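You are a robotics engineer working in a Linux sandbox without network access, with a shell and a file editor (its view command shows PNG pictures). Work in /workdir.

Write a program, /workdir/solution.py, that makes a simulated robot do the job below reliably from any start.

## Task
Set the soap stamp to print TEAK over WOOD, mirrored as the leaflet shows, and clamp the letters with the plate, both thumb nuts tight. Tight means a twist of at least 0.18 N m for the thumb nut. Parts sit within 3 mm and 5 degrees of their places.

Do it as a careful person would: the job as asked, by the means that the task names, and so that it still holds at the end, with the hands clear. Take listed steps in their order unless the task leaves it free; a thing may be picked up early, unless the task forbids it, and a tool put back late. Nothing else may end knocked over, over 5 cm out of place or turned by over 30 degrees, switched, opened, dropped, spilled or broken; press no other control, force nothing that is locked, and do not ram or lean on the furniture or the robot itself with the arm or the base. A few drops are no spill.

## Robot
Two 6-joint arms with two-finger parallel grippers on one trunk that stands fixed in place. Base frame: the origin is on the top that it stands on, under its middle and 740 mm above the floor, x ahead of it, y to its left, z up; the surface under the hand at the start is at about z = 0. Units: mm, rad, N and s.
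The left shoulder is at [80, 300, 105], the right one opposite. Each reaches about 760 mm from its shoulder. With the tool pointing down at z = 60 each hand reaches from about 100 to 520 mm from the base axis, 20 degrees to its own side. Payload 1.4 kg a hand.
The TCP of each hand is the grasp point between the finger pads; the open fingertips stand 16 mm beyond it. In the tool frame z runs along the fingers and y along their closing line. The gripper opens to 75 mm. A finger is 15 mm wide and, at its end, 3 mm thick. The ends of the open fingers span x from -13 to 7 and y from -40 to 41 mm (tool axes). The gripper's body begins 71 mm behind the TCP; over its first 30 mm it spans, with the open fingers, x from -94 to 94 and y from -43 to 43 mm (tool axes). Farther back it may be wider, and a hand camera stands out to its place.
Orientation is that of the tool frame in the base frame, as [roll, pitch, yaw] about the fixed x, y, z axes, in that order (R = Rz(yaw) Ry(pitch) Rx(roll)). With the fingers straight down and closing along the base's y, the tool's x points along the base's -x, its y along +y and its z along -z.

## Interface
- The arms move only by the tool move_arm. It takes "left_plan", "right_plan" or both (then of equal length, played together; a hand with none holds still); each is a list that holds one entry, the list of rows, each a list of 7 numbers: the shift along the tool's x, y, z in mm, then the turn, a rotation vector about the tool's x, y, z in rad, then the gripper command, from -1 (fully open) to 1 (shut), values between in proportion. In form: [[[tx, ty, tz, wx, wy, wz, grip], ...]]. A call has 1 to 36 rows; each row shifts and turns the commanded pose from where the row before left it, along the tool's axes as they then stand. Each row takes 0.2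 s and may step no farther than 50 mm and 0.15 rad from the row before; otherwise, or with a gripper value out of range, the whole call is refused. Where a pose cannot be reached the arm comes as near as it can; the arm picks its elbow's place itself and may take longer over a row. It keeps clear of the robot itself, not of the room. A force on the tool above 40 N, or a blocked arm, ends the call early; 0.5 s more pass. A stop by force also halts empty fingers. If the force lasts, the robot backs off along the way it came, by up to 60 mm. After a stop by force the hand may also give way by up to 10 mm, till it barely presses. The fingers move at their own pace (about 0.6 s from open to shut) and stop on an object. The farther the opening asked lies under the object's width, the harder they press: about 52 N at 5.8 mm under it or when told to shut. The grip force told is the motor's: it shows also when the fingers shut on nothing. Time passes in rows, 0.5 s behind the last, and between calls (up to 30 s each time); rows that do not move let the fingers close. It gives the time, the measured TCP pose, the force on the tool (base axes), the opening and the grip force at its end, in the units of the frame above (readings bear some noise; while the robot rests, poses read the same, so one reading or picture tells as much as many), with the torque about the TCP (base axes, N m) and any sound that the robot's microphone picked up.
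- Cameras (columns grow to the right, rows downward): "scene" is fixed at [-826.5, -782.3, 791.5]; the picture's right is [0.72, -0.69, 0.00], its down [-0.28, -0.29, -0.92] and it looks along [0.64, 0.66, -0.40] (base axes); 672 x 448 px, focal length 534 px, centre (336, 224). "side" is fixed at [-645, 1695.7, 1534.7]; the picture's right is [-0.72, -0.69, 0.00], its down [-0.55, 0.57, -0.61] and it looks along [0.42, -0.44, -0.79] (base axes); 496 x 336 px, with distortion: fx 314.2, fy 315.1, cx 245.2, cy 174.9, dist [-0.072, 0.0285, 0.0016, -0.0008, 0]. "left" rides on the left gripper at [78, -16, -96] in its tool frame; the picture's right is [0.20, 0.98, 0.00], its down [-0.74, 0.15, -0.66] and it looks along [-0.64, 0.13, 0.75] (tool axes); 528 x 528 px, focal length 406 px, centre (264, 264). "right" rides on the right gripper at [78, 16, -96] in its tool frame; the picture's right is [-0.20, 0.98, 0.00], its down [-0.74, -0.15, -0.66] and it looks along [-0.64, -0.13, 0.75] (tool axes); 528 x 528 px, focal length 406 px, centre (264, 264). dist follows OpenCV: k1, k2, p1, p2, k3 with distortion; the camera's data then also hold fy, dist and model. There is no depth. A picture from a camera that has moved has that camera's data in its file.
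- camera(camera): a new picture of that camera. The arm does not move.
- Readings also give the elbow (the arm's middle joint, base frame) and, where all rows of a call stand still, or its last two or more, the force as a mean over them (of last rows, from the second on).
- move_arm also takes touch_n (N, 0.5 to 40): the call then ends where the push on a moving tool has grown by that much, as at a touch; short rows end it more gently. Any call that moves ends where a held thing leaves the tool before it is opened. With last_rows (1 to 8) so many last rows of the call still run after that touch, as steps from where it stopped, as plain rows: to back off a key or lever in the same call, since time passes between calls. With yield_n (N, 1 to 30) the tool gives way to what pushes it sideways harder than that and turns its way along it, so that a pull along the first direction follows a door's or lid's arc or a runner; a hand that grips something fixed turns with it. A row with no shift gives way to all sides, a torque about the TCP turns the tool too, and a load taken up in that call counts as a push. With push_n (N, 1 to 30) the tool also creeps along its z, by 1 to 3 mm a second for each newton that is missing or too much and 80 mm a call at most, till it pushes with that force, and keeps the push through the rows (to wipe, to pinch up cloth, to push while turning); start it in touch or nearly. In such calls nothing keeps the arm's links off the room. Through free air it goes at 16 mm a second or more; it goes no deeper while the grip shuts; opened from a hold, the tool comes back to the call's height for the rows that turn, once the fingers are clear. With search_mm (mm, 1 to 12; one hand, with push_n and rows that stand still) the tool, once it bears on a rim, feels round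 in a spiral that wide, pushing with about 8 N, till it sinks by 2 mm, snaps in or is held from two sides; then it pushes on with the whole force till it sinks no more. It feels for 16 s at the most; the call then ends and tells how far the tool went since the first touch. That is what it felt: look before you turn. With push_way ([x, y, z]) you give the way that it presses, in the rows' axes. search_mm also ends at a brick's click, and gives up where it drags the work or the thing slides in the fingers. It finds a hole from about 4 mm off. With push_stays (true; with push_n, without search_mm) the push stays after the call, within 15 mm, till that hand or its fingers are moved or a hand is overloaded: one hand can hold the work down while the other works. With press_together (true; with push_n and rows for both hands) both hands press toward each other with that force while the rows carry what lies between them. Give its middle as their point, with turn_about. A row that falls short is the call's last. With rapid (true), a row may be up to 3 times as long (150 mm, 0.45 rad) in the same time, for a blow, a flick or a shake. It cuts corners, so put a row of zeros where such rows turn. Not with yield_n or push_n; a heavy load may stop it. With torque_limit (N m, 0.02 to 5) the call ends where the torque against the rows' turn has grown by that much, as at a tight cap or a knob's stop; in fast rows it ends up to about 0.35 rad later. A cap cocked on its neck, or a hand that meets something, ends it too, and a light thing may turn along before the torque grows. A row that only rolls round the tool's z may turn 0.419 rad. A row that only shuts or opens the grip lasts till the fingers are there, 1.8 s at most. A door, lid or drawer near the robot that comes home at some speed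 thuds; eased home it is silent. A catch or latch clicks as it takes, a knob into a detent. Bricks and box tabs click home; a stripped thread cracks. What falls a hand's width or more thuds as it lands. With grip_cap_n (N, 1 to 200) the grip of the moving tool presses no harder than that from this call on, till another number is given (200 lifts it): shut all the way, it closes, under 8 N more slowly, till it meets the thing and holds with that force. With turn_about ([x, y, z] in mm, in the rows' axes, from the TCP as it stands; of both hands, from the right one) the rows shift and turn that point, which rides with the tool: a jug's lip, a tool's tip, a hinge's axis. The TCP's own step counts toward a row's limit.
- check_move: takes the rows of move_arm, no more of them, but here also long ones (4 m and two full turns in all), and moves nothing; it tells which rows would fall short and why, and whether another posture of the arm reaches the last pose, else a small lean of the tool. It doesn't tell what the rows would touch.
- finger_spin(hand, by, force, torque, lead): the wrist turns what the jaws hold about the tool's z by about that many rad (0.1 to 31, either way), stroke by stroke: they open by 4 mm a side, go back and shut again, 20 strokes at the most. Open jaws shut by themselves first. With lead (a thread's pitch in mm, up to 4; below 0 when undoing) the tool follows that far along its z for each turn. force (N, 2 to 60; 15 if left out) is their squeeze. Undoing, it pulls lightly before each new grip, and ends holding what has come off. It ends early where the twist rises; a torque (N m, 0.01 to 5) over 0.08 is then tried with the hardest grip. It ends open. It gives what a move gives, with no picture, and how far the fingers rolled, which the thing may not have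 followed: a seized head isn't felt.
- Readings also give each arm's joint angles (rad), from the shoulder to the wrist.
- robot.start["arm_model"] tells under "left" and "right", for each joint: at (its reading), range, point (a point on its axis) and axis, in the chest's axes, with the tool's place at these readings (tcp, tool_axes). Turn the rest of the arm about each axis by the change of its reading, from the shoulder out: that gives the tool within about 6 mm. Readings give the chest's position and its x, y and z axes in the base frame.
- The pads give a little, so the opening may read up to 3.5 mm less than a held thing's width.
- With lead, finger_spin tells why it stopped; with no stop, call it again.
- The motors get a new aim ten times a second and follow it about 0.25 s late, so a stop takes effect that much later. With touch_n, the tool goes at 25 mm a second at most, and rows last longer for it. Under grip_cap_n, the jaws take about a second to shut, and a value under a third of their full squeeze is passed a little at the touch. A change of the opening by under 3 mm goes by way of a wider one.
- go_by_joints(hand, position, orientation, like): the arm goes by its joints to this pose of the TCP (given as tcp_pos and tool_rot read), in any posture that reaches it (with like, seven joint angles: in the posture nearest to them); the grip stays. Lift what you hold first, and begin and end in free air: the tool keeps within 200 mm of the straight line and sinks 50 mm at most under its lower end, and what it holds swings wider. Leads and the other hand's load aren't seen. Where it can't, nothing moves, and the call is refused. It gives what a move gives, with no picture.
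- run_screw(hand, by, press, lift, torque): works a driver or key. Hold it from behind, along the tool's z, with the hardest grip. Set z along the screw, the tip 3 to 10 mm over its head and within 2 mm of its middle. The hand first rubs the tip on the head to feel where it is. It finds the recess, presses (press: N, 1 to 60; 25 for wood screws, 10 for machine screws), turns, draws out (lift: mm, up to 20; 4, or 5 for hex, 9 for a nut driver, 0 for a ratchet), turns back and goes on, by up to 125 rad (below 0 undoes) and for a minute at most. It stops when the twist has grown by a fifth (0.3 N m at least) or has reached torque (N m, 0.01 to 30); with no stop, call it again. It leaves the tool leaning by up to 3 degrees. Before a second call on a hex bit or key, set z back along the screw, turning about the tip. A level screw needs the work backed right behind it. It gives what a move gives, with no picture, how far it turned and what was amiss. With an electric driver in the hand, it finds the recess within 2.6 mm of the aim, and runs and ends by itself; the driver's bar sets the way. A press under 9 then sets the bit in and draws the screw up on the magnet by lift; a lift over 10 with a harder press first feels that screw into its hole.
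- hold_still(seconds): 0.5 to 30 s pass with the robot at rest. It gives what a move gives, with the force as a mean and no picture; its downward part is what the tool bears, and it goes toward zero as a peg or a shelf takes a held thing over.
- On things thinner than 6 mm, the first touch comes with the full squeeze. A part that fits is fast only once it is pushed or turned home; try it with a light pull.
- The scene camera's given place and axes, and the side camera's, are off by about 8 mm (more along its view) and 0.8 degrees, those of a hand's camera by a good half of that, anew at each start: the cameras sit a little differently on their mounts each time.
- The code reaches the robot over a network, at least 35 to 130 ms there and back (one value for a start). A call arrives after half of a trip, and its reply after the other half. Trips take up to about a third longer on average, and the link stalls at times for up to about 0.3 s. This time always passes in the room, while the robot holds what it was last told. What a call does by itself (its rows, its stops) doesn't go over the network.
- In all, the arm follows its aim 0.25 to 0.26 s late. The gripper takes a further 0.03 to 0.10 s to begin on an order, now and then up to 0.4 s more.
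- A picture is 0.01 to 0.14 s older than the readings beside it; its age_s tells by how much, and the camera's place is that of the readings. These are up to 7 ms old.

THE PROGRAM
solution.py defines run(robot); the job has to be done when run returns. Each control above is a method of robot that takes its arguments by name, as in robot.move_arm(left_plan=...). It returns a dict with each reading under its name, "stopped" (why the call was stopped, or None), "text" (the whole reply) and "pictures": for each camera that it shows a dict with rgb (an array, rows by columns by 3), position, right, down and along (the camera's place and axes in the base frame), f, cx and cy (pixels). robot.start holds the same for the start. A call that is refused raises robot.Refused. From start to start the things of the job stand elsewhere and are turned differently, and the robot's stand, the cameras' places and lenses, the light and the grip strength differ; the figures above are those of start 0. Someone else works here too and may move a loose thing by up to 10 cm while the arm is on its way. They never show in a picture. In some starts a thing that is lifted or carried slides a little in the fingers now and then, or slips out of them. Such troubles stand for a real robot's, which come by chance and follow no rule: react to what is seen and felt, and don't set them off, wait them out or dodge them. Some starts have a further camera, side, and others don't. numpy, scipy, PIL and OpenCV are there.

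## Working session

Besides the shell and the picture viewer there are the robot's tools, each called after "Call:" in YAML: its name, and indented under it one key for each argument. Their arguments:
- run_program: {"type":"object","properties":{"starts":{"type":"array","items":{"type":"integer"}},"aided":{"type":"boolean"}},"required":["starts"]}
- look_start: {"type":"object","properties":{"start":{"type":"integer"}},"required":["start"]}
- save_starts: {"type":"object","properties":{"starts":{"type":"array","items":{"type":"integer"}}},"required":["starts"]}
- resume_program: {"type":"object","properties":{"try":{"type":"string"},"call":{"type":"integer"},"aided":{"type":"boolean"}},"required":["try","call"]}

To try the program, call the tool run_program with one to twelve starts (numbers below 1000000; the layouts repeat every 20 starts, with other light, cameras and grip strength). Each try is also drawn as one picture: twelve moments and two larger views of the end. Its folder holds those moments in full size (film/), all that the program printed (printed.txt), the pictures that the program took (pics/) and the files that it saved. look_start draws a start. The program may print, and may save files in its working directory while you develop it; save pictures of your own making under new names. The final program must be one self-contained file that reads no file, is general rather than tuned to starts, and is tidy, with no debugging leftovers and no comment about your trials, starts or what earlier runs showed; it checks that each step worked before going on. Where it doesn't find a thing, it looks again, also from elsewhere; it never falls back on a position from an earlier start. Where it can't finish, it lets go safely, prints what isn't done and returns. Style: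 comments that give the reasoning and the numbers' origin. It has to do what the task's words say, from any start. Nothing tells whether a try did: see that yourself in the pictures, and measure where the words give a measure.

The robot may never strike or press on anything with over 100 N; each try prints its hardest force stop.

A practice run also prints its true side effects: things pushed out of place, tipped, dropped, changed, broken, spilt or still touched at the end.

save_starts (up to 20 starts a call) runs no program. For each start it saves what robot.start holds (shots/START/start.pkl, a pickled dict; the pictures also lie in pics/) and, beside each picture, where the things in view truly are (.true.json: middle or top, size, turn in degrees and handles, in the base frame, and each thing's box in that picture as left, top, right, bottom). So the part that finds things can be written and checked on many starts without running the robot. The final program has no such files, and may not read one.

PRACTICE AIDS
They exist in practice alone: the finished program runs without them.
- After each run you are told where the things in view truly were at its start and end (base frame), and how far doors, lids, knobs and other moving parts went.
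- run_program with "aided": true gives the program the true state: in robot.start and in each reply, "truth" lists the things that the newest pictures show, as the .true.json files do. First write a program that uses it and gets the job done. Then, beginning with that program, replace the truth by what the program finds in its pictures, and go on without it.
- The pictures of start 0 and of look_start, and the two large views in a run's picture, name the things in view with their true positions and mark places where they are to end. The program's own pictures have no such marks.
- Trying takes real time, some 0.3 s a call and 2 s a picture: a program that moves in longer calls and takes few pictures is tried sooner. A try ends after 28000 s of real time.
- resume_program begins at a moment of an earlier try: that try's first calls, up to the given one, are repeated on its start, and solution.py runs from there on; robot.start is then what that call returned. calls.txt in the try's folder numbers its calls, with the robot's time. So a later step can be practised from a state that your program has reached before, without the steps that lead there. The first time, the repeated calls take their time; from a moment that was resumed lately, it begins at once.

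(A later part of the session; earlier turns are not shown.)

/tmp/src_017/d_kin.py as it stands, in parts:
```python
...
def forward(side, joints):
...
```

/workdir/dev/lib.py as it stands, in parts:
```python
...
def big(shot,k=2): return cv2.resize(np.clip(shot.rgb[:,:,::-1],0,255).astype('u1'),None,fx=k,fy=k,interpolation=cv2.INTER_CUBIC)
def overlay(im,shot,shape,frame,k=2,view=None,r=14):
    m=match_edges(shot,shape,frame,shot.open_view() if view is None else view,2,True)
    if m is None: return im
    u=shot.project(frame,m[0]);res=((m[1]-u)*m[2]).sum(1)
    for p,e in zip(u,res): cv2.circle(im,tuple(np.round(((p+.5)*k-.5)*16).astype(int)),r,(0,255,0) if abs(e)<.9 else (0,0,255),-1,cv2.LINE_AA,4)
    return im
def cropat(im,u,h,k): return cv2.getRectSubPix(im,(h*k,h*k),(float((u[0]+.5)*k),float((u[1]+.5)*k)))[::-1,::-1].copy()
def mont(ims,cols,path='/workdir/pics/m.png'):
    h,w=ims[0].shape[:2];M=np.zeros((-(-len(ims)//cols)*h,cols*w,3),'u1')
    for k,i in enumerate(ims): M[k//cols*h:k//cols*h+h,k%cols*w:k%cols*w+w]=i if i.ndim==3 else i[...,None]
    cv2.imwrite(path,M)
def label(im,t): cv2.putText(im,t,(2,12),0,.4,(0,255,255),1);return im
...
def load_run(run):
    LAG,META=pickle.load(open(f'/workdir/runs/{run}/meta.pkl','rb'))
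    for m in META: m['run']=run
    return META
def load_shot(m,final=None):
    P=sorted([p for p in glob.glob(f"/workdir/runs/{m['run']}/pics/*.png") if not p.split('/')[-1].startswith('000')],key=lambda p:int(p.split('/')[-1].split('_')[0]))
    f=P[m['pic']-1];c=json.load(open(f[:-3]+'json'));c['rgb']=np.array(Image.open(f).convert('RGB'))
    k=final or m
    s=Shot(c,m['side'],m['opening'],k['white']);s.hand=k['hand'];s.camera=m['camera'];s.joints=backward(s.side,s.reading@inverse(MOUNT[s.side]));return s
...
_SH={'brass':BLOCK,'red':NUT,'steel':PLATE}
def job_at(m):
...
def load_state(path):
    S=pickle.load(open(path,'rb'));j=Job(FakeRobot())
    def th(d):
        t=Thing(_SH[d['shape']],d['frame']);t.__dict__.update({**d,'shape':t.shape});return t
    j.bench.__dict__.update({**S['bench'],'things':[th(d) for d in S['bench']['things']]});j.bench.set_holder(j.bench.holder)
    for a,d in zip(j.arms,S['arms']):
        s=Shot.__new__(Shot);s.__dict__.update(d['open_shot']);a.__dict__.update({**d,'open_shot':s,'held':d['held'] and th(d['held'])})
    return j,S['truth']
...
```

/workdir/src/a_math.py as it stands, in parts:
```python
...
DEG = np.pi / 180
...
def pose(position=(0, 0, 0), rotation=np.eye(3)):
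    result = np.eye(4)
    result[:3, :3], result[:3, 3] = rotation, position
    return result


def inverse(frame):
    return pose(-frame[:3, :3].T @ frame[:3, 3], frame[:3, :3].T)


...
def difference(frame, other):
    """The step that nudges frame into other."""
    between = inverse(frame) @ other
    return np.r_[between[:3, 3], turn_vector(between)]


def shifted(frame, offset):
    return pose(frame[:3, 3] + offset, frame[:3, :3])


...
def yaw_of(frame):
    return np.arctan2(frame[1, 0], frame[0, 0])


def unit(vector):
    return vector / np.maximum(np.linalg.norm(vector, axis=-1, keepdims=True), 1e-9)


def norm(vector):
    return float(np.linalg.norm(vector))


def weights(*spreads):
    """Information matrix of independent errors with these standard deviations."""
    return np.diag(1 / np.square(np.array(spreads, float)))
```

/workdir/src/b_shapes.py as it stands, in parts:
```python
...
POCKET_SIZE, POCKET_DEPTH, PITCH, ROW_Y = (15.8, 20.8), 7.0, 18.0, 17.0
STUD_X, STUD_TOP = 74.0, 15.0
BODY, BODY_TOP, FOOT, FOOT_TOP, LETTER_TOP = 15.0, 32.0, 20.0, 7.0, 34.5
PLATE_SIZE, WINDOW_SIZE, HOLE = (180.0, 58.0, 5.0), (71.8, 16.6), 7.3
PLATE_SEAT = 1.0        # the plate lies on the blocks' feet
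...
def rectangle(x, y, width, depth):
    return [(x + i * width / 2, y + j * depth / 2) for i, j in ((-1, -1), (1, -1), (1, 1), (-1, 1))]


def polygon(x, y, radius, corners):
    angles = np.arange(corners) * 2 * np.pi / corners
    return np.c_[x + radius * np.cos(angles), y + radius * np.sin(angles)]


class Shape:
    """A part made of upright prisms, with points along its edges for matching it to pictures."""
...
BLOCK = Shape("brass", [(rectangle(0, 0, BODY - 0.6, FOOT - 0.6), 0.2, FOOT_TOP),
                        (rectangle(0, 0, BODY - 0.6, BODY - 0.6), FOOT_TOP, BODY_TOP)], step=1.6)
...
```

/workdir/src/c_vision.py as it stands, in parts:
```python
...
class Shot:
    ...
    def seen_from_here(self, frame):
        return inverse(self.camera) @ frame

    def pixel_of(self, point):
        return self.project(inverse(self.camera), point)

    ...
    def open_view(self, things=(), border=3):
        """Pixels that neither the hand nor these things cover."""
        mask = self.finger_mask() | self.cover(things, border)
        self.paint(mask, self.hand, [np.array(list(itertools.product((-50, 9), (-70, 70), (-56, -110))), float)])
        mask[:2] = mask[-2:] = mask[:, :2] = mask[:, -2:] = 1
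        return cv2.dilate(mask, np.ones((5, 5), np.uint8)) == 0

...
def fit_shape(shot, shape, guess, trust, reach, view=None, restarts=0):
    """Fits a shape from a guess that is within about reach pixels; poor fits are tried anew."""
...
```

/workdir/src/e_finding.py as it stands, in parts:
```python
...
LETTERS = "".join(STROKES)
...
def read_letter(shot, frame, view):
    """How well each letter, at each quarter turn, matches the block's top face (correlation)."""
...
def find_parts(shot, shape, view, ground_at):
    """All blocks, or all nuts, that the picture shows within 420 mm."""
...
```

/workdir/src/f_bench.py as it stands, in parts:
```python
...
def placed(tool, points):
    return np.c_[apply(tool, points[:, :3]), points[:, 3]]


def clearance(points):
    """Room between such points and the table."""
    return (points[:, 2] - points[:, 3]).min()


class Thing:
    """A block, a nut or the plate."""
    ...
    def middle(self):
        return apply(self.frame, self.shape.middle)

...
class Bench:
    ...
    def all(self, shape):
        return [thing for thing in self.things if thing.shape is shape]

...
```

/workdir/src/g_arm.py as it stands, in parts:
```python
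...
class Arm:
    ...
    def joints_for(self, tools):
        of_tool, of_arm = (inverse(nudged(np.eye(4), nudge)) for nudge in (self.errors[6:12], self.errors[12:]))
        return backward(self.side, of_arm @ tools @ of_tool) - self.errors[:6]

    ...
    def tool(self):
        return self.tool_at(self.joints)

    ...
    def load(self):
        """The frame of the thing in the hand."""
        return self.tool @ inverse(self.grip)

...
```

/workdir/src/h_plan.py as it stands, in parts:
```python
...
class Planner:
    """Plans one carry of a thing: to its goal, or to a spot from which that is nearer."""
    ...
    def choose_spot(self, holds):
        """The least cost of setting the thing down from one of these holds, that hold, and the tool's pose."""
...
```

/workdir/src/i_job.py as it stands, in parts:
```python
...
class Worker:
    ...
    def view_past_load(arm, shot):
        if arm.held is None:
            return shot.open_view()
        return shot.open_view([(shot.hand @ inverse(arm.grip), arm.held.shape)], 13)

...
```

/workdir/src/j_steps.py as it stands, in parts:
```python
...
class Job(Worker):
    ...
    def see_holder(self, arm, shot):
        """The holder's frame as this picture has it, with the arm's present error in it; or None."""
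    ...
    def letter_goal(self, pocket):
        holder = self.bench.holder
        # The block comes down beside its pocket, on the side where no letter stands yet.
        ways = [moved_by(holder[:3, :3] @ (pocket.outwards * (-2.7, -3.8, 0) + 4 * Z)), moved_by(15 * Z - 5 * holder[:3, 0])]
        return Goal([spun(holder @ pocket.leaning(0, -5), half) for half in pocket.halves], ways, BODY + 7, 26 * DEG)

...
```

```bash
cd /workdir && cat > dev/q3.py <<'E'
def dbg(*a):pass
exec(open('/workdir/dev/lib.py').read())
import re
cases=[]
for s in (41,42,44,46,48,50):
    run=f'019_start{s}';M={m['pic']:m for m in load_run(run)};log=open(f'runs/{run}/log.txt').read()
    for p in re.findall(r' p(\d+) t\d+\]   fit seated',log)[:5]:
        m=M[int(p)];shot=load_shot(m);j,arm=job_at(m);holder=j.see_holder(arm,shot)
        view = shot.open_view([(shot.seen_from_here(thing.frame), BLOCK) for thing in j.bench.all(BLOCK)])
        cases.append((shot,shot.seen_from_here(shifted(holder, PLATE_SEAT * Z)),view))
def shape(L,D,H):
    openings = [(outline, H) for side in (-1, 1) for outline in (rectangle(0, side * ROW_Y, *WINDOW_SIZE), polygon(side * STUD_X, 0, HOLE / 2, 12))]
    return Shape("steel", [(rectangle(0, 0, L, D), 0, H)], openings, step=3.0)
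for L,D,H in ((180,58,5),(179.4,57.4,5),(179,57,5),(180,57.4,5),(179.4,57.4,4),(180,58,4),(180,58,3)):
    S=shape(L,D,H);r=[]
    for shot,seat,view in cases:
        fit = fit_shape(shot, S, seat, weights(1, 1, 4, 0.03, 0.03, 0.01), 8, view, restarts=4);d=difference(seat,fit.frame);r.append(np.r_[fit.share,d[:3],d[3:]/DEG])
    print(L,D,H,np.mean(r,0),np.std(r,0))
E
python3 dev/q3.py; grep -h '"keeper plate"' -A22 shots/0/pics/000_scene.true.json | tr -d ' \n' | cut -c1-400
```

```text
180 58 5 [ 0.86  0.17  0.18 -1.25  0.04 -0.06 -0.19] [0.08 0.75 0.45 1.18 0.26 0.77 0.25]
179.4 57.4 5 [ 0.87  0.2   0.04 -0.41  0.19  0.03 -0.19] [0.07 0.75 0.44 0.95 0.45 0.57 0.25]
179 57 5 [ 0.86  0.2  -0.05  0.24  0.32  0.01 -0.2 ] [0.07 0.88 0.52 1.01 0.62 0.62 0.25]
180 57.4 5 [ 0.87  0.21  0.12 -0.54  0.25  0.02 -0.18] [0.07 0.8  0.45 1.01 0.53 0.61 0.25]
179.4 57.4 4 [ 0.88  0.21  0.01  0.43  0.21  0.03 -0.2 ] [0.06 0.73 0.48 0.67 0.47 0.36 0.24]
180 58 4 [ 0.87  0.2   0.14 -0.33  0.07  0.05 -0.18] [0.06 0.76 0.44 1.1  0.28 0.62 0.23]
180 58 3 [ 0.83  0.01  0.12  0.58  0.03  0.05 -0.21] [0.1  0.88 0.43 0.92 0.32 0.51 0.24]
{"time_s":0.0,"things":[{"name":"lettertblock","centre":[346.0,-278.0,26.0],"size":[15.0,20.0,34.0],"yaw":33.0,"tilt":0,"foot_top_z":[9.0,44.0],"box":[518,312,528,327]},{"name":"lettereblock","centre":[165.0,0.0,9.0],"size":[15.0,20.0,34.0],"yaw":-94.0,"tilt":97,"foot_top_z":[-3.0,21.0],"box":[390,301,402,313]},{"name":"letterablock","centre":[421.0,-383.0,26.0],"size":[15.0,20.0,34.0],"yaw":-78.0
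```

```bash
cd /workdir && python3 - <<'E'
import json
t=json.load(open('shots/0/pics/000_scene.true.json'))['things']
for x in t:
    if 'plate' in x['name'] or 'nut' in x['name'] or 'holder' in x['name']: print(x)
E
echo; cut -c1-190 runs/019_start40/log.txt | awk '/STATE survey/{f=1} f' | tail -32
```

```text
{'name': 'keeper plate', 'centre': [282.0, -30.0, 22.0], 'size': [180.0, 58.0, 5.0], 'yaw': -90.0, 'tilt': 0, 'foot_top_z': [19.0, 24.0], 'box': [400, 278, 464, 310]}
{'name': 'thumb nut', 'centre': [345.0, 149.0, 17.0], 'size': [28.0, 28.0, 16.0], 'yaw': -12.0, 'tilt': 0, 'foot_top_z': [9.0, 25.0], 'box': [392, 261, 402, 269]}
{'name': 'thumb nut', 'centre': [291.0, -264.0, 17.0], 'size': [28.0, 28.0, 16.0], 'yaw': -5.0, 'tilt': 0, 'foot_top_z': [9.0, 25.0], 'box': [502, 322, 513, 333]}
{'name': 'type holder', 'centre': [397.0, -30.0, 24.0], 'size': [184.0, 72.0, 30.0], 'yaw': -90.0, 'tilt': 0, 'foot_top_z': [9.0, 39.0], 'box': [422, 265, 483, 299]}

[c48 p24 t89] STATE survey at call 48
[c48 p24 t89] PLAN brass T 2.17 w3.8 [ 343. -275.   25.] yaw 34 tilt 0 | true  t  d=[-1.2  0.4 -1.2] yaw 33.0 tilt 0
[c48 p24 t89]      right direct 28.0 [0. 0. 0.] grip [ 1.6  0.  36. ] z [-0.28  0.   -0.96] joints [ 13.  28.  93.  73.  98. -24.] cpu 17
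[c50 p25 t106]   take T 3.29 w5.3 [-2.06 -1.28 -0.19] [ 0.89  1.   -2.81] | true  t  d=[-1.8 -1.9 -1.4] yaw 33.0 tilt 0
[c52 p26 t108]   take T 4.12 w5.6 [-2.09 -1.31 -1.75] [ 1.2   0.79 -2.56] | true  t  d=[-1.8 -2.  -3. ] yaw 33.0 tilt 0
[c54 p26 t111]   grip w 13.3 miss [-0.61 -0.47  0.18] [-0.16  0.02  0.01] f [2.2 0.  0.3]
[c56 p27 t112]   fit hold 0.79 34 [-0.15  0.13  0.41] [ 0.28  0.06 -0.09]
[c58 p28 t119]   fit hold 0.66 33 [-0.05  0.44  0.66] [ 0.25 -0.04  0.04]
[c58 p28 t119]   fit holder 0.83 154 [-0.65  0.11  0.63] [-0.05  0.1  -0.07]
[c59 p28 t120]     over [3.96 3.4  2.6 ] f [ 0.2  2.6 -0.8]
[c60 p28 t122]     touch [ 3.1   3.34 -4.95] f [-0.5  1.4  1.6]
[c61 p28 t124]     slid [ 0.57  1.37 -5.63] f [ 2.3 -2.3  0.2]
[c62 p28 t130]     down [  0.47   1.87 -11.55] f [2.29 1.29 6.2 ]
[c67 p29 t135]   fit holder 0.96 137 [ 0.5   0.98 -0.89] [ 0.15 -0.53 -0.  ]
[c70 p30 t139]   fit holder 0.96 155 [-0.95  0.03 -0.46] [ 0.21 -0.2   0.18]
[c70 p30 t139]    letter T 0.95 0.95
[c77 p33 t156] PLAN brass K 0.11 w4.2 [165.   3.   6.] yaw -95 tilt 99 | true  e  d=[ 2.4  1.  -3. ] yaw -94.0 tilt 97
[c77 p33 t156]      right relay 28.0 [0. 0. 0.] grip [ 0.  16.3 22.6] z [-0.   -0.94  0.34] joints [ 61.  25. 101.  61.  83.  63.] cpu 20
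[c80 p34 t166]   take K 0.11 w4.4 [ 3.02 -1.41 -0.19] [1.67 0.29 1.26] | true  e  d=[ 2.5 -2.2 -4.6] yaw -94.0 tilt 97
[c82 p35 t168]   take K 0.11 w5.6 [ 3.44  0.05 -0.18] [1.88 0.87 3.3 ] | true  e  d=[ 2.3 -2.7 -3.2] yaw -94.0 tilt 97
[c84 p35 t171]   grip w 14.5 miss [ 0.26 -0.41  1.7 ] [ 0.21 -0.28  0.17] f [-0.3 -1.   1.4]
[c86 p36 t172]   fit hold 0.61 23 [0.02 0.45 0.49] [ 0.09  0.06 -0.09]
[c90 p36 t180] END real 208 cpu 21
```

```bash
cd /workdir && cat >> dev/lib.py <<'E'

def job_of(run,pic):
    "Job as at a picture, with the calibration of the survey"
    j,truth=load_state(f'/workdir/runs/{run}/state_survey.pkl');m=[m for m in load_run(run) if m['pic']==pic][0]
    j.bench.things=[]
    for c,f,l,ip in m['things']:
        t=Thing(_SH[c],f);t.in_place=ip;t.worth=.004;j.bench.things.append(t)
        if l: t.votes[LETTERS.index(l),0]=3
    a=[a for a in j.arms if a.side==m['side']][0];a.width=m['opening'];a.reading=a.aim=forward(a.side,a.joints_for(m['camera']@m['hand']))
    if m['held']: a.held=Thing(_SH[m['held']],a.tool@inverse(m['grip']));a.grip=a.first_grip=m['grip']
    return j,a,m
def th(t): return f"{t.shape.colour} {t.letter} {t.lead:.2f} {t.middle.round()} yaw {yaw_of(t.frame)/DEG:.0f} tilt {np.arccos(np.clip(t.frame[2,2],-1,1))/DEG:.0f}"
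E
cat > dev/q4.py <<'E'
def dbg(*a):pass
exec(open('/workdir/dev/lib.py').read())
j,a,m=job_of('019_start40',36);t=a.held;print(th(t),a.grip.round(2))
pl=Planner(j.arms,j.bench,t,j.letter_goal(j.pockets[1]))
print(pl.choose_spot([(a,a.grip,0.)]))
lying = pose(rotation=t.frame[:3, :3]);lying[2, 3] = -(pl.grips.corners @ lying[2, :3]).min()
print(clearance(placed(lying@a.grip,pl.points)), (lying@a.grip).round(2))
sl=[(g[:3,3].round(),g[:3,2].round(2),round(clearance(placed(lying @ g, pl.points)),1)) for g in pl.grips.poses if g[2,2]<-.5 and clearance(placed(lying @ g, pl.points))>0];print(len(sl),sl[:30])
E
python3 dev/q4.py;  python3 dev/ov.py 019_start40 31 32 33 34 35 36:hold w=520 cols=3 g=0.8
```

```text
brass None 0.00 [166.   0.  16.] yaw -95 tilt 101 [[ 0.   -1.    0.   -0.72]
 [ 0.34  0.   -0.94 17.6 ]
 [ 0.94  0.    0.34 22.11]
 [ 0.    0.    0.    1.  ]]
(inf, None, None)
8.115848013820237 [[ -0.98   0.08  -0.17 -24.71]
 [  0.1    0.99  -0.11   4.53]
 [  0.16  -0.12  -0.98  26.8 ]
 [  0.     0.     0.     1.  ]]
0 []
```

View /workdir/pics/m.png

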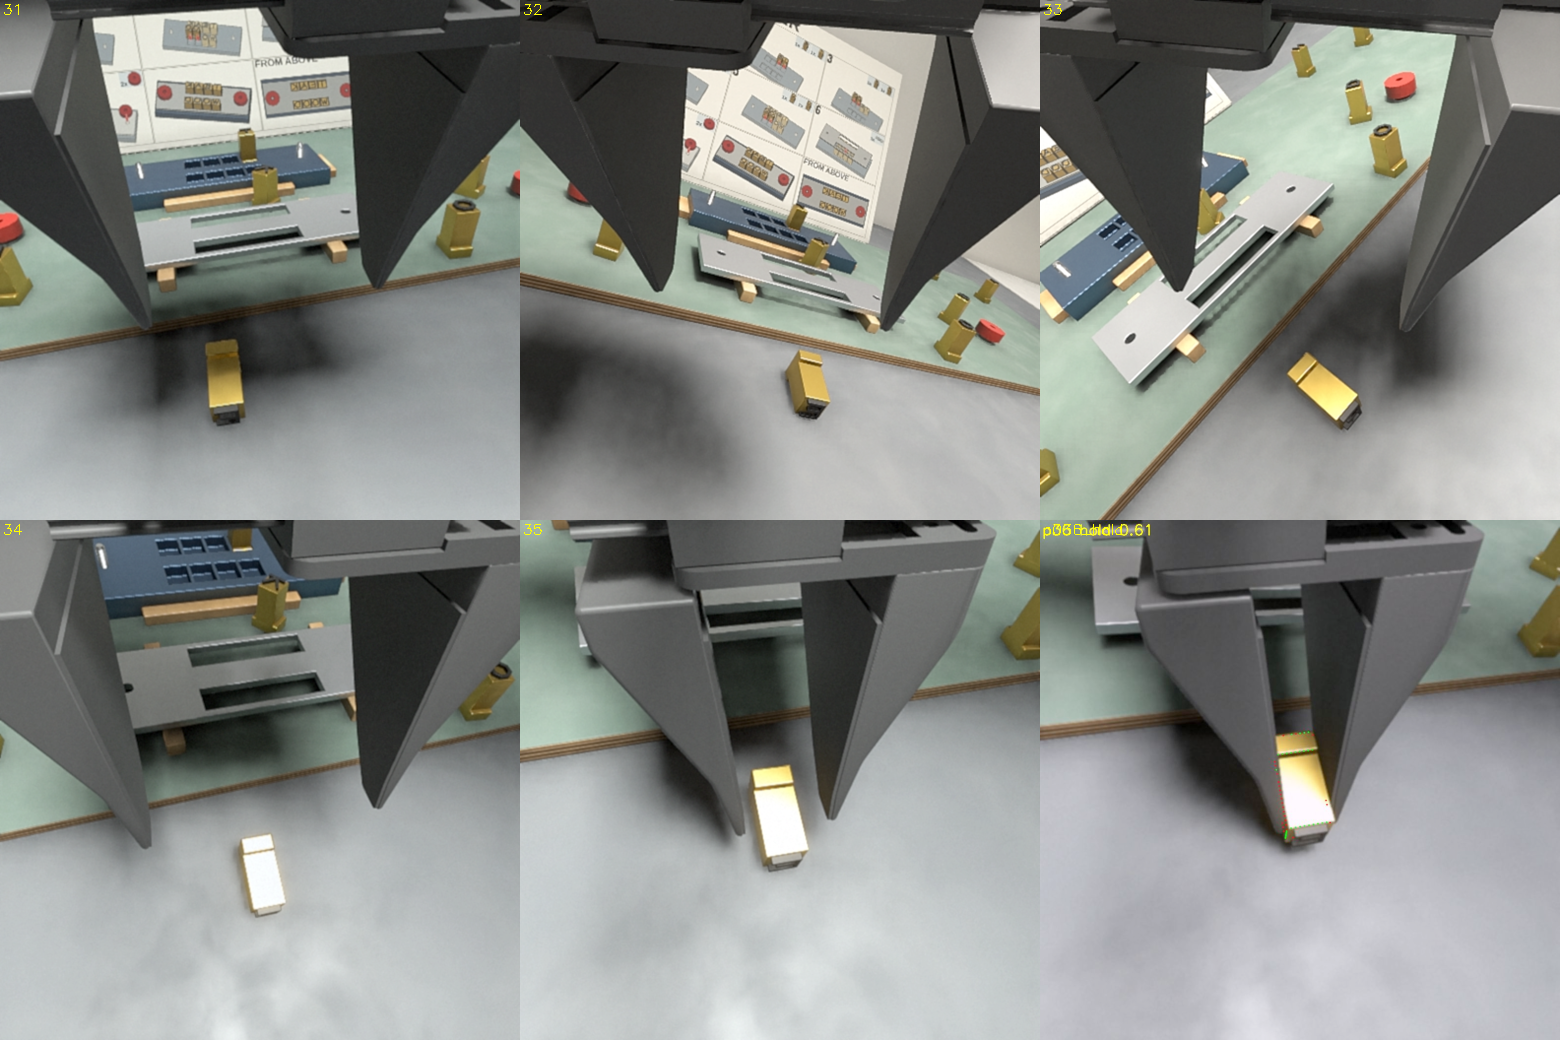

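```bash
cd /workdir && cat > dev/lg.sh <<'E'
#!/bin/bash
# lg.sh RUN [from_call] [to_call] : compact log without routine lines
awk -v a=${2:-0} -v b=${3:-99999} '{c=substr($1,3)+0; if(c>=a&&c<=b)print}' /workdir/runs/$1/log.txt | grep -v -E 'fit holder|fit calib|     over |     touch |     slid |   letter |stroke' | cut -c1-${W:-185}
E
chmod +x dev/lg.sh; dev/lg.sh 019_start43 45 | head -120
```

```text
[c48 p24 t91] calib rms 0.95 [399.45 -42.79] -91.97 [-1.4  0.9  0.3  1.1  0.6 -6.8  2.9  1.  -2.6 -0.3 -0.9  0. ] [ 1.2  1.1 -0.  -4.5 -2.1 -2.3 -2.9 -1.  -0.4  0.3 -1.2 -0. ]
[c48 p24 t91]   steel None 0.00 w0.0 [285. -39.  22.] yaw -92 tilt 0 | true  pl d=[ 0.  -0.  -0.5] yaw -90.0 tilt 0
[c48 p24 t91]   brass N 2.43 w4.3 [ 446. -322.   25.] yaw 89 tilt 0 | true  n  d=[ 1.1 -2.1 -1.4] yaw -90.0 tilt 0
[c48 p24 t91]   brass T 1.84 w4.0 [ 341. -268.   26.] yaw 159 tilt 1 | true  t  d=[-0.6 -1.7 -0.2] yaw 160.0 tilt 0
[c48 p24 t91]   brass D 1.86 w3.7 [ 283. -325.   26.] yaw -127 tilt 0 | true  d  d=[-0.5 -3.5 -0.4] yaw -126.0 tilt 0
[c48 p24 t91]   brass None 0.00 w2.9 [186.  39.   7.] yaw -102 tilt 97 | true  o  d=[ 0.2 -2.5 -1.7] yaw -100.0 tilt 97
[c48 p24 t91]   brass E 2.71 w3.6 [211.  85.  15.] yaw -38 tilt 0 | true  e  d=[-0.5  0.7 -2.1] yaw -33.0 tilt 0
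[c48 p24 t91]   red None 0.00 w2.7 [ 150. -107.    8.] yaw -1 tilt 0 | true nut d=[ 0.7 -3.7 -0.1] yaw -89.0 tilt 0
[c48 p24 t91]   brass O 0.31 w3.9 [ 226. -225.   27.] yaw 119 tilt 0 | true  o  d=[-0.5 -3.9  0.9] yaw -59.0 tilt 0
[c48 p24 t91]   red None 0.00 w2.9 [ 203. -164.   10.] yaw -55 tilt 13 | true nut d=[-0.  -3.2  0. ] yaw 39.0 tilt 13
[c48 p24 t91]   brass I 1.03 w4.5 [399. 234.  25.] yaw 87 tilt 0 | true  i  d=[-0.1  1.4 -0.6] yaw 90.0 tilt 0
[c48 p24 t91]   brass L 2.42 w3.9 [463. 176.  24.] yaw -93 tilt 0 | true  l  d=[ 0.6  1.3 -1.5] yaw -90.0 tilt 0
[c48 p24 t91]   brass W 0.82 w3.7 [477. 313.  24.] yaw -149 tilt 1 | true  w  d=[ 0.2  1.7 -2.3] yaw -147.0 tilt 0
[c48 p24 t91]   brass K 1.47 w3.4 [352. 216.  27.] yaw -104 tilt 1 | true  k  d=[-2.4  0.4  0.8] yaw -103.0 tilt 0
[c48 p24 t91]   brass A 3.41 w4.0 [507. -12.  23.] yaw -174 tilt 1 | true  a  d=[ 1.3 -0.3 -2.7] yaw -171.0 tilt 0
[c48 p24 t91] STATE survey at call 48
[c48 p24 t91] PLAN brass T 1.84 w4.0 [ 341. -268.   26.] yaw 159 tilt 1 | true  t  d=[-0.6 -1.7 -0.2] yaw 160.0 tilt 0
[c48 p24 t91]      right direct 28.0 [0. 0. 0.] grip [ 5.8 -0.  34.4] z [-0.41  0.   -0.91] joints [ 11.  -7. 130.  34. 101.  35.] cpu 15
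[c50 p25 t107]   take T 1.91 w4.9 [-1.96 -0.    0.06] [ 0.43  0.6  -1.91] | true  t  d=[ 1.1 -2.2 -0.2] yaw 160.0 tilt 0
[c52 p26 t110]   take T 1.89 w5.4 [-2.79  0.65 -1.12] [ 0.47  0.26 -1.21] | true  t  d=[ 1.8 -3.1 -1.3] yaw 160.0 tilt 0
[c54 p26 t114]   grip w 13.1 miss [0.12 1.04 0.58] [-0.09  0.03 -0.51] f [-0.9 -0.6  0.1]
[c56 p27 t115]   fit hold 0.91 67 [0.04 0.5  0.59] [-0.15  0.58  0.23]
[c58 p28 t122]   fit hold 0.67 49 [ 0.04 -0.15 -0.09] [-0.3  -0.34  0.66]
[c62 p28 t134]     down [ 0.35 -0.12 -8.94] f [0.26 1.   8.2 ]
[c67 p29 t139] PLAN brass E 2.71 w3.6 [211.  85.  15.] yaw -38 tilt 0 | true  e  d=[-0.5  0.7 -2.1] yaw -33.0 tilt 0
[c67 p29 t139]      left direct 28.0 [0. 0. 0.] grip [-5.8  0.  34.4] z [ 0.41  0.   -0.91] joints [ 54. -12. 137.  35.  98.  18.] cpu 17
[c70 p30 t149]   take E 2.51 w4.8 [0.82 0.5  0.53] [ 1.04 -1.31  3.61] | true  e  d=[-0.   0.6 -1.5] yaw -33.0 tilt 0
[c72 p31 t151]   take E 2.47 w5.5 [-0.47  0.49  0.96] [1.14 0.96 4.91] | true  e  d=[-0.6  1.  -1.1] yaw -33.0 tilt 0
[c74 p31 t155]   grip w 13.3 miss [-0.2  -0.04  0.39] [0.19 0.15 0.17] f [-0.7  1.2  0.2]
[c76 p32 t156]   fit hold 0.80 44 [0.61 0.84 0.58] [-0.5  -1.96  0.37]
[c78 p33 t161]   fit hold 0.91 21 [0.16 0.   0.17] [-0.15 -0.36  0.08]
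[c82 p33 t174]     down [ 0.03  0.56 -7.73] f [-0.78 -0.03  4.8 ]
[c87 p34 t179] PLAN brass A 3.41 w4.0 [507. -12.  23.] yaw -174 tilt 1 | true  a  d=[ 1.3 -0.3 -2.7] yaw -171.0 tilt 0
[c87 p34 t179]      right direct 28.0 [0. 0. 0.] grip [ 5.8 -0.  34.4] z [-0.41  0.   -0.91] joints [35. 49. 53. 54. 99. 33.] cpu 19
[c90 p35 t190]   take A 4.05 w5.1 [ 1.12 -1.52  1.9 ] [1.01 1.5  0.1 ] | true  a  d=[-0.5  1.2 -0.8] yaw -171.0 tilt 0
[c92 p36 t193]   take A 4.27 w5.2 [ 1.2  -1.06  2.72] [ 1.07  0.87 -1.08] | true  a  d=[-0.3  0.8 -0. ] yaw -171.0 tilt 0
[c94 p36 t196]   grip w 13.3 miss [ 0.32 -0.25  2.  ] [0.13 0.37 0.05] f [ 0.7 -0.2  2. ]
[c96 p37 t197]   fit hold 0.70 53 [-0.3   1.19  0.61] [0.1  0.66 1.14]
[c98 p38 t203]   fit hold 0.77 46 [0.09 0.33 0.04] [-0.01  0.47 -0.31]
[c102 p38 t215]     down [ 1.56  0.43 -7.32] f [-0.53  0.87  6.8 ]
[c107 p39 t220] PLAN brass K 1.47 w3.4 [352. 216.  27.] yaw -104 tilt 1 | true  k  d=[-2.4  0.4  0.8] yaw -103.0 tilt 0
[c107 p39 t220]      left direct 28.0 [0. 0. 0.] grip [-5.8  0.  34.4] z [ 0.41  0.   -0.91] joints [  8.  12. 110.  66.  67. -93.] cpu 20
[c110 p40 t231]   take K 2.41 w4.7 [ 1.91  1.43 -1.98] [ 1.01 -1.01  0.85] | true  k  d=[-1.7 -1.4 -1.1] yaw -103.0 tilt 0
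[c112 p41 t234]   take K 2.53 w6.1 [ 0.85  1.93 -2.15] [0.99 0.59 0.9 ] | true  k  d=[-1.  -0.9 -1.3] yaw -103.0 tilt 0
[c114 p41 t238]   grip w 13.3 miss [-0.15  0.03  0.35] [ 0.2   0.61 -0.28] f [1.  1.1 0.7]
[c116 p42 t239]   fit hold 0.79 45 [-0.88  0.39  0.55] [ 0.2  -0.39 -0.67]
[c118 p43 t244]   fit hold 0.80 16 [0.55 0.21 0.32] [ 0.03 -0.17 -0.04]
[c122 p43 t256]     down [ 1.98  0.2  -8.75] f [-1.52 -2.24  3.91]
[c127 p44 t261] PLAN brass W 0.82 w3.7 [477. 313.  24.] yaw -149 tilt 1 | true  w  d=[ 0.2  1.7 -2.3] yaw -147.0 tilt 0
[c127 p44 t261]      left direct 28.0 [0. 0. 0.] grip [-0.  -3.  35.7] z [ 0.    0.14 -0.99] joints [ -1.  35.  77.  68.  86. -56.] cpu 22
[c129 p45 t265]   take W 2.21 w5.3 [ 0.52 -0.18  1.39] [ 0.41 -1.58 -1.12] | true  w  d=[-0.1  1.9 -0.9] yaw -147.0 tilt 0
[c131 p46 t268]   take W 3.45 w6.4 [0.93 1.85 0.81] [ 0.73 -1.16  0.31] | true  w  d=[ 0.5 -0.  -1.5] yaw -147.0 tilt 0
[c133 p46 t271]   grip w 14.0 miss [ 0.37 -0.06  0.78] [-0.3  -0.02 -0.23] f [1.3 1.3 1.7]
[c135 p47 t272]   fit hold 0.80 44 [-0.72  0.48 -0.24] [-0.98 -0.29  0.39]
[c137 p48 t277]   fit hold 0.79 27 [-0.26 -0.51  0.21] [-1.56 -0.46 -0.13]
[c141 p48 t290]     down [-0.62  1.54 -8.45] f [-2.02 -2.15  4.21]
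[c150 p50 t304] PLAN brass O 0.81 w5.0 [ 225. -222.   27.] yaw 120 tilt 1 | true  o  d=[-1.3 -1.6  1.3] yaw -59.0 tilt 0
[c150 p50 t304]      right direct 28.0 [0. 0. 0.] grip [-1.5  0.  36. ] z [ 0.  0. -1.] joints [ 39. -18. 137.  60.  88. -75.] cpu 24
[c152 p51 t312]   take O 1.18 w4.4 [-1.78 -2.35 -1.99] [-0.96  0.34 -1.79] | true  o  d=[ 1.3 -1.9 -0.7] yaw -59.0 tilt 0
[c154 p52 t314]   take O 1.37 w5.1 [-1.19 -2.87 -5.13] [-0.64  1.65 -2.36] | true  o  d=[ 1.3 -0.8 -3.8] yaw -59.0 tilt 0
[c156 p52 t318]   grip w 13.1 miss [ 0.39 -0.27  0.36] [-0.19  0.23  0.09] f [-0.3 -0.3  1.3]
[c158 p53 t319]   fit hold 0.84 56 [ 0.47 -0.86  0.47] [ 0.56 -0.75  0.5 ]
[c160 p54 t323]   fit hold 0.56 40 [-0.02  1.25  0.07] [ 0.82 -2.05  0.41]
[c164 p54 t335]     down [ 2.09 -0.49 -7.87] f [-2.86  0.28  4.78]
[c177 p58 t359] PLAN brass W 0.19 w4.2 [186.  43.   9.] yaw -103 tilt 96 | true  o  d=[0.1 1.3 0.2] yaw -100.0 tilt 97
[c177 p58 t359]      right relay 28.0 [0. 0. 0.] grip [ 0.  13.8 22.4] z [-0.   -0.99  0.1 ] joints [ 80.  23. 100.  56.  89. -82.] cpu 26
[c180 p59 t372]   take W 0.19 w4.6 [ 2.03 -1.87  0.85] [ 1.44  0.43 -1.27] | true  o  d=[-0.9 -0.8 -2.1] yaw -100.0 tilt 97
[c182 p60 t374] SETBACK it is not where it was
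[c189 p63 t393] PLAN brass W 0.03 w2.4 [128.  67.   7.] yaw -101 tilt 96 | true  o  d=[ 2.1  0.7 -2.2] yaw -99.0 tilt 97
[c189 p63 t393]      right relay 28.0 [0. 0. 0.] grip [ 0.  16.3 22.6] z [-0.   -0.94  0.34] joints [69. 28. 96. 57. 75. 86.] cpu 28
[c192 p64 t403]   take W 0.03 w4.6 [ 4.32 -2.13  3.41] [ 0.05 -0.21  2.19] | true  o  d=[-1.7 -3.  -4.6] yaw -99.0 tilt 97
[c194 p65 t406]   take W 0.03 w5.0 [ 5.03 -1.18  2.99] [ 0.8  -0.33  4.51] | true  o  d=[-1.5 -3.7 -3.9] yaw -99.0 tilt 97
[c196 p65 t409]   grip w 14.3 miss [0.17 0.38 0.09] [-0.26 -0.26 -0.02] f [-0.5 -0.8  0.3]
[c198 p66 t410]   fit hold 0.59 16 [-0.    1.16 -0.28] [0.34 0.24 0.08]
[c200 p67 t416]   fit hold 0.67 18 [-0.    0.57  0.08] [0.14 0.24 0.11]
[c201 p67 t418]   down at [ 298. -162.   28.] dz 0.9 f [ 1.3 -0.1  3. ]
[c211 p70 t433] PLAN brass W 0.34 w4.5 [ 306. -158.   18.] yaw -57 tilt 97 | true  o  d=[ 0.7 -0.8  0.3] yaw -55.0 tilt 97
[c211 p70 t433]      right relay 28.0 [0. 0. 0.] grip [ 0.  13.8 32.4] z [-0.   -0.83 -0.56] joints [ 30. -24. 152.   9.  86.   4.] cpu 30
[c213 p71 t437]   take W 0.09 w5.4 [0.57 0.16 1.37] [0.06 0.76 0.05] | true  o  d=[-0.  -2.2  0.3] yaw -55.0 tilt 97
[c215 p72 t439]   take O 0.02 w4.7 [ 1.56 -0.41 -0.65] [0.25 0.35 0.15] | true  o  d=[ 2.2 -1.8 -0.1] yaw -55.0 tilt 97
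[c217 p72 t442]   grip w 14.0 miss [-0.26 -0.7  -0.  ] [ 0.15 -0.03  0.05] f [ 0.5 -0.4 -0.5]
[c219 p73 t443]   fit hold 0.76 34 [-0.58  0.2  -0.76] [-0.27  0.43 -0.08]
[c221 p74 t451]   fit hold 0.76 35 [ 0.08 -0.19 -0.16] [-0.1   0.21 -0.04]
[c222 p74 t454]   down at [316.  60.  43.] dz 4.16 f [-1.7 -2.2  2.9]
[c228 p75 t462] PLAN brass O 0.93 w4.6 [323.  60.  25.] yaw 90 tilt 0 | true  o  d=[ 0.1 -0.  -1. ] yaw 91.0 tilt 0
[c228 p75 t462]      left direct 28.0 [0. 0. 0.] grip [ 4.5 -0.  36. ] z [ 0.  0. -1.] joints [ 45.  27.  89.  68.  91. -42.] cpu 32
[c231 p76 t474]   take O 1.25 w5.0 [1.73 1.64 0.94] [-0.19  0.83 -0.  ] | true  o  d=[-1.6  1.9 -0. ] yaw 91.0 tilt 0
[c233 p77 t477]   take O 1.31 w4.4 [-2.33  0.56 -3.4 ] [-0.14  4.09 -1.04] | true  o  d=[-0.4 -1.2 -4.4] yaw 91.0 tilt 0
[c235 p78 t479]   take O 1.30 w5.5 [ 2.43  0.23 -0.02] [-0.26  0.59  1.81] | true  o  d=[-0.2  2.6 -1. ] yaw 91.0 tilt 0
[c237 p78 t483]   grip w 13.3 miss [0.64 0.29 0.78] [-0.08  0.22 -0.11] f [ 0.6 -0.6  2. ]
[c239 p79 t484]   fit hold 0.85 34 [ 0.02 -0.26  0.14] [ 0.01 -0.05  0.04]
[c240 p79 t487] move_arm stop: stopped in row 9 (left hand): the held thing left the tool; the commanded pose is now the measured one | stopped in row 9 (left hand): the held thing left
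[c240 p79 t487] SETBACK stopped in row 9 (left hand): the held thing left the tool; the commanded pose is now the measured one
[c441 p155 t1040] END real 1000 cpu 66
```

```bash
cd /workdir && cat dev/w3.py; python3 dev/w3.py 019_start43 351,55,17 from=80
```

```text
def dbg(*a):pass
exec(open('/workdir/dev/lib.py').read())
run=sys.argv[1];M=load_run(run);pt=np.array([float(x) for x in sys.argv[2].split(',')]);ims=[]
for m in M:
    s=load_shot(m,[k for k in M if k['side']==m['side']][-1]) if norm(m['camera'][:3,3]-pt)<330 else None
    if s is None: continue
    u=s.pixel_of(pt)
    if (u<15).any() or (u>513).any() or not s.look_up(s.open_view(),u[None])[0]: continue
    s.rgb=255*(np.clip(s.rgb,0,255)/255)**.7
    im=big(s,2);d=norm(s.camera[:3,3]-pt)
    for c,f,l,ip in M[min(m['pic'],len(M)-1)]['things']:
        if norm(f[:3,3]-pt)<35:
            for p in s.project(s.seen_from_here(f),_SH[c].corners): cv2.circle(im,tuple(((p+.5)*2).astype(int)),1,(255,0,255),-1)
    ims.append(label(cropat(im,u,100,2),f"p{m['pic']} {m['side'][0]} {d:.0f}"))
mont(ims[:32],8);print(len(ims))
20
```

View /workdir/pics/m.png

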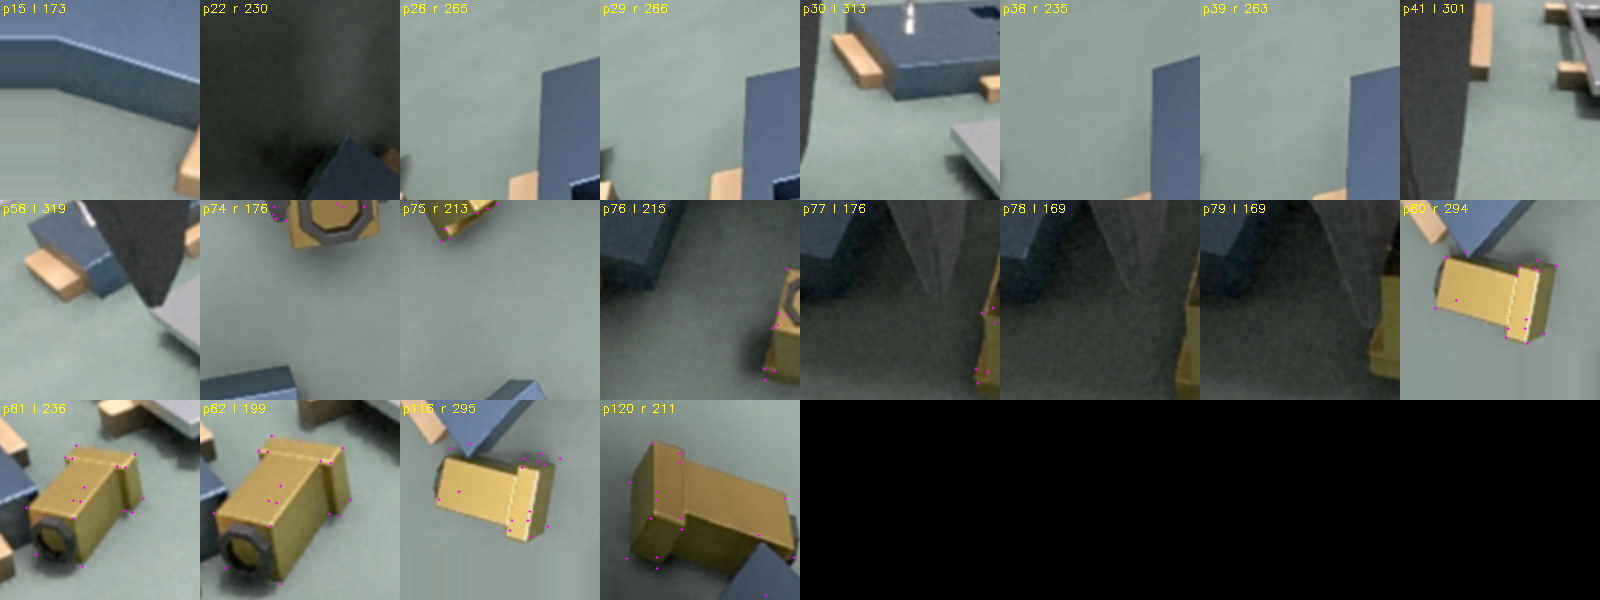

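```bash
cd /workdir && cat > dev/q5.py <<'E'
def dbg(*a):pass
exec(open('/workdir/dev/lib.py').read())
run=sys.argv[1];pt=np.array([float(x) for x in sys.argv[2].split(',')]);M=load_run(run)
ims=[]
for p in map(int,sys.argv[3].split(',')):
    j,a,m=job_of(run,p);shot=load_shot(m);view=j.view_past_load(a,shot)
    nxt=[k for k in M if k['pic']==p+1]
    print(p,'after:',[(l,f[:3,3].round(),round(float(np.degrees(np.arccos(np.clip(f[2,2],-1,1)))))) for c,f,l,ip in (nxt[0]['things'] if nxt else []) if norm(f[:3,3]-pt)<45])
    im=big(shot)
    for s in find_parts(shot,BLOCK,view,j.bench.ground_at):
        if norm(s.middle-pt)<40:
            sc=read_letter(shot,shot.seen_from_here(s.frame),view);o=np.argsort(-sc,axis=None)[:4]
            print('   ',s.middle.round(),'tilt %.0f yaw %.0f'%(np.degrees(np.arccos(s.frame[2,2])),yaw_of(s.frame)/DEG),'share %.2f merit %.2f view %.2f d %.0f steep %.2f'%(s.share,s.merit,s.in_view,s.distance,unit(inverse(shot.seen_from_here(s.frame))[:3, 3] - BODY_TOP * Z)[2]),[(LETTERS[i//4],i%4,round(sc.flat[i],2)) for i in map(int,o)],'votes %.2f'%s.votes.max())
            overlay(im,shot,BLOCK,shot.seen_from_here(s.frame),view=view)
    im=np.clip(255*(im/255.)**.7,0,255).astype('u1')
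    ims.append(label(cv2.resize(cropat(im,shot.pixel_of(pt),150,2),(390,390)),f'p{p}'))
mont(ims,4)
E
python3 dev/q5.py 019_start43 351,55,17 80,81,82,116,120
```

```text
80 after: [(None, array([341.,  46.,  15.]), 90)]
    [355.  55.  15.] tilt 90 yaw -95 share 0.79 merit 0.79 view 1.00 d 297 steep -0.42 [('T', 0, np.float64(0.0)), ('T', 1, np.float64(0.0)), ('T', 2, np.float64(0.0)), ('T', 3, np.float64(0.0))] votes -0.00
81 after: [('L', array([341.,  43.,  17.]), 90)]
    [354.  51.  16.] tilt 90 yaw -99 share 0.89 merit 0.95 view 1.00 d 238 steep 0.64 [('L', 0, np.float64(0.73)), ('W', 1, np.float64(0.57)), ('E', 0, np.float64(0.57)), ('K', 0, np.float64(0.57))] votes 0.64
82 after: [('L', array([341.,  44.,  16.]), 90)]
    [355.  52.  16.] tilt 90 yaw -62 share 0.94 merit 1.00 view 1.00 d 200 steep 0.64 [('L', 0, np.float64(0.76)), ('K', 0, np.float64(0.56)), ('E', 0, np.float64(0.56)), ('W', 1, np.float64(0.55))] votes 0.71
116 after: [('L', array([341.,  44.,  16.]), 90)]
    [355.  55.  14.] tilt 90 yaw -114 share 0.79 merit 0.79 view 1.00 d 298 steep -0.41 [('T', 0, np.float64(0.0)), ('T', 1, np.float64(0.0)), ('T', 2, np.float64(0.0)), ('T', 3, np.float64(0.0))] votes -0.00
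120 after: [('L', array([341.,  44.,  16.]), 90)]
    [354.  54.  16.] tilt 91 yaw -89 share 0.80 merit 0.80 view 1.00 d 211 steep -0.40 [('T', 0, np.float64(0.0)), ('T', 1, np.float64(0.0)), ('T', 2, np.float64(0.0)), ('T', 3, np.float64(0.0))] votes -0.00
```

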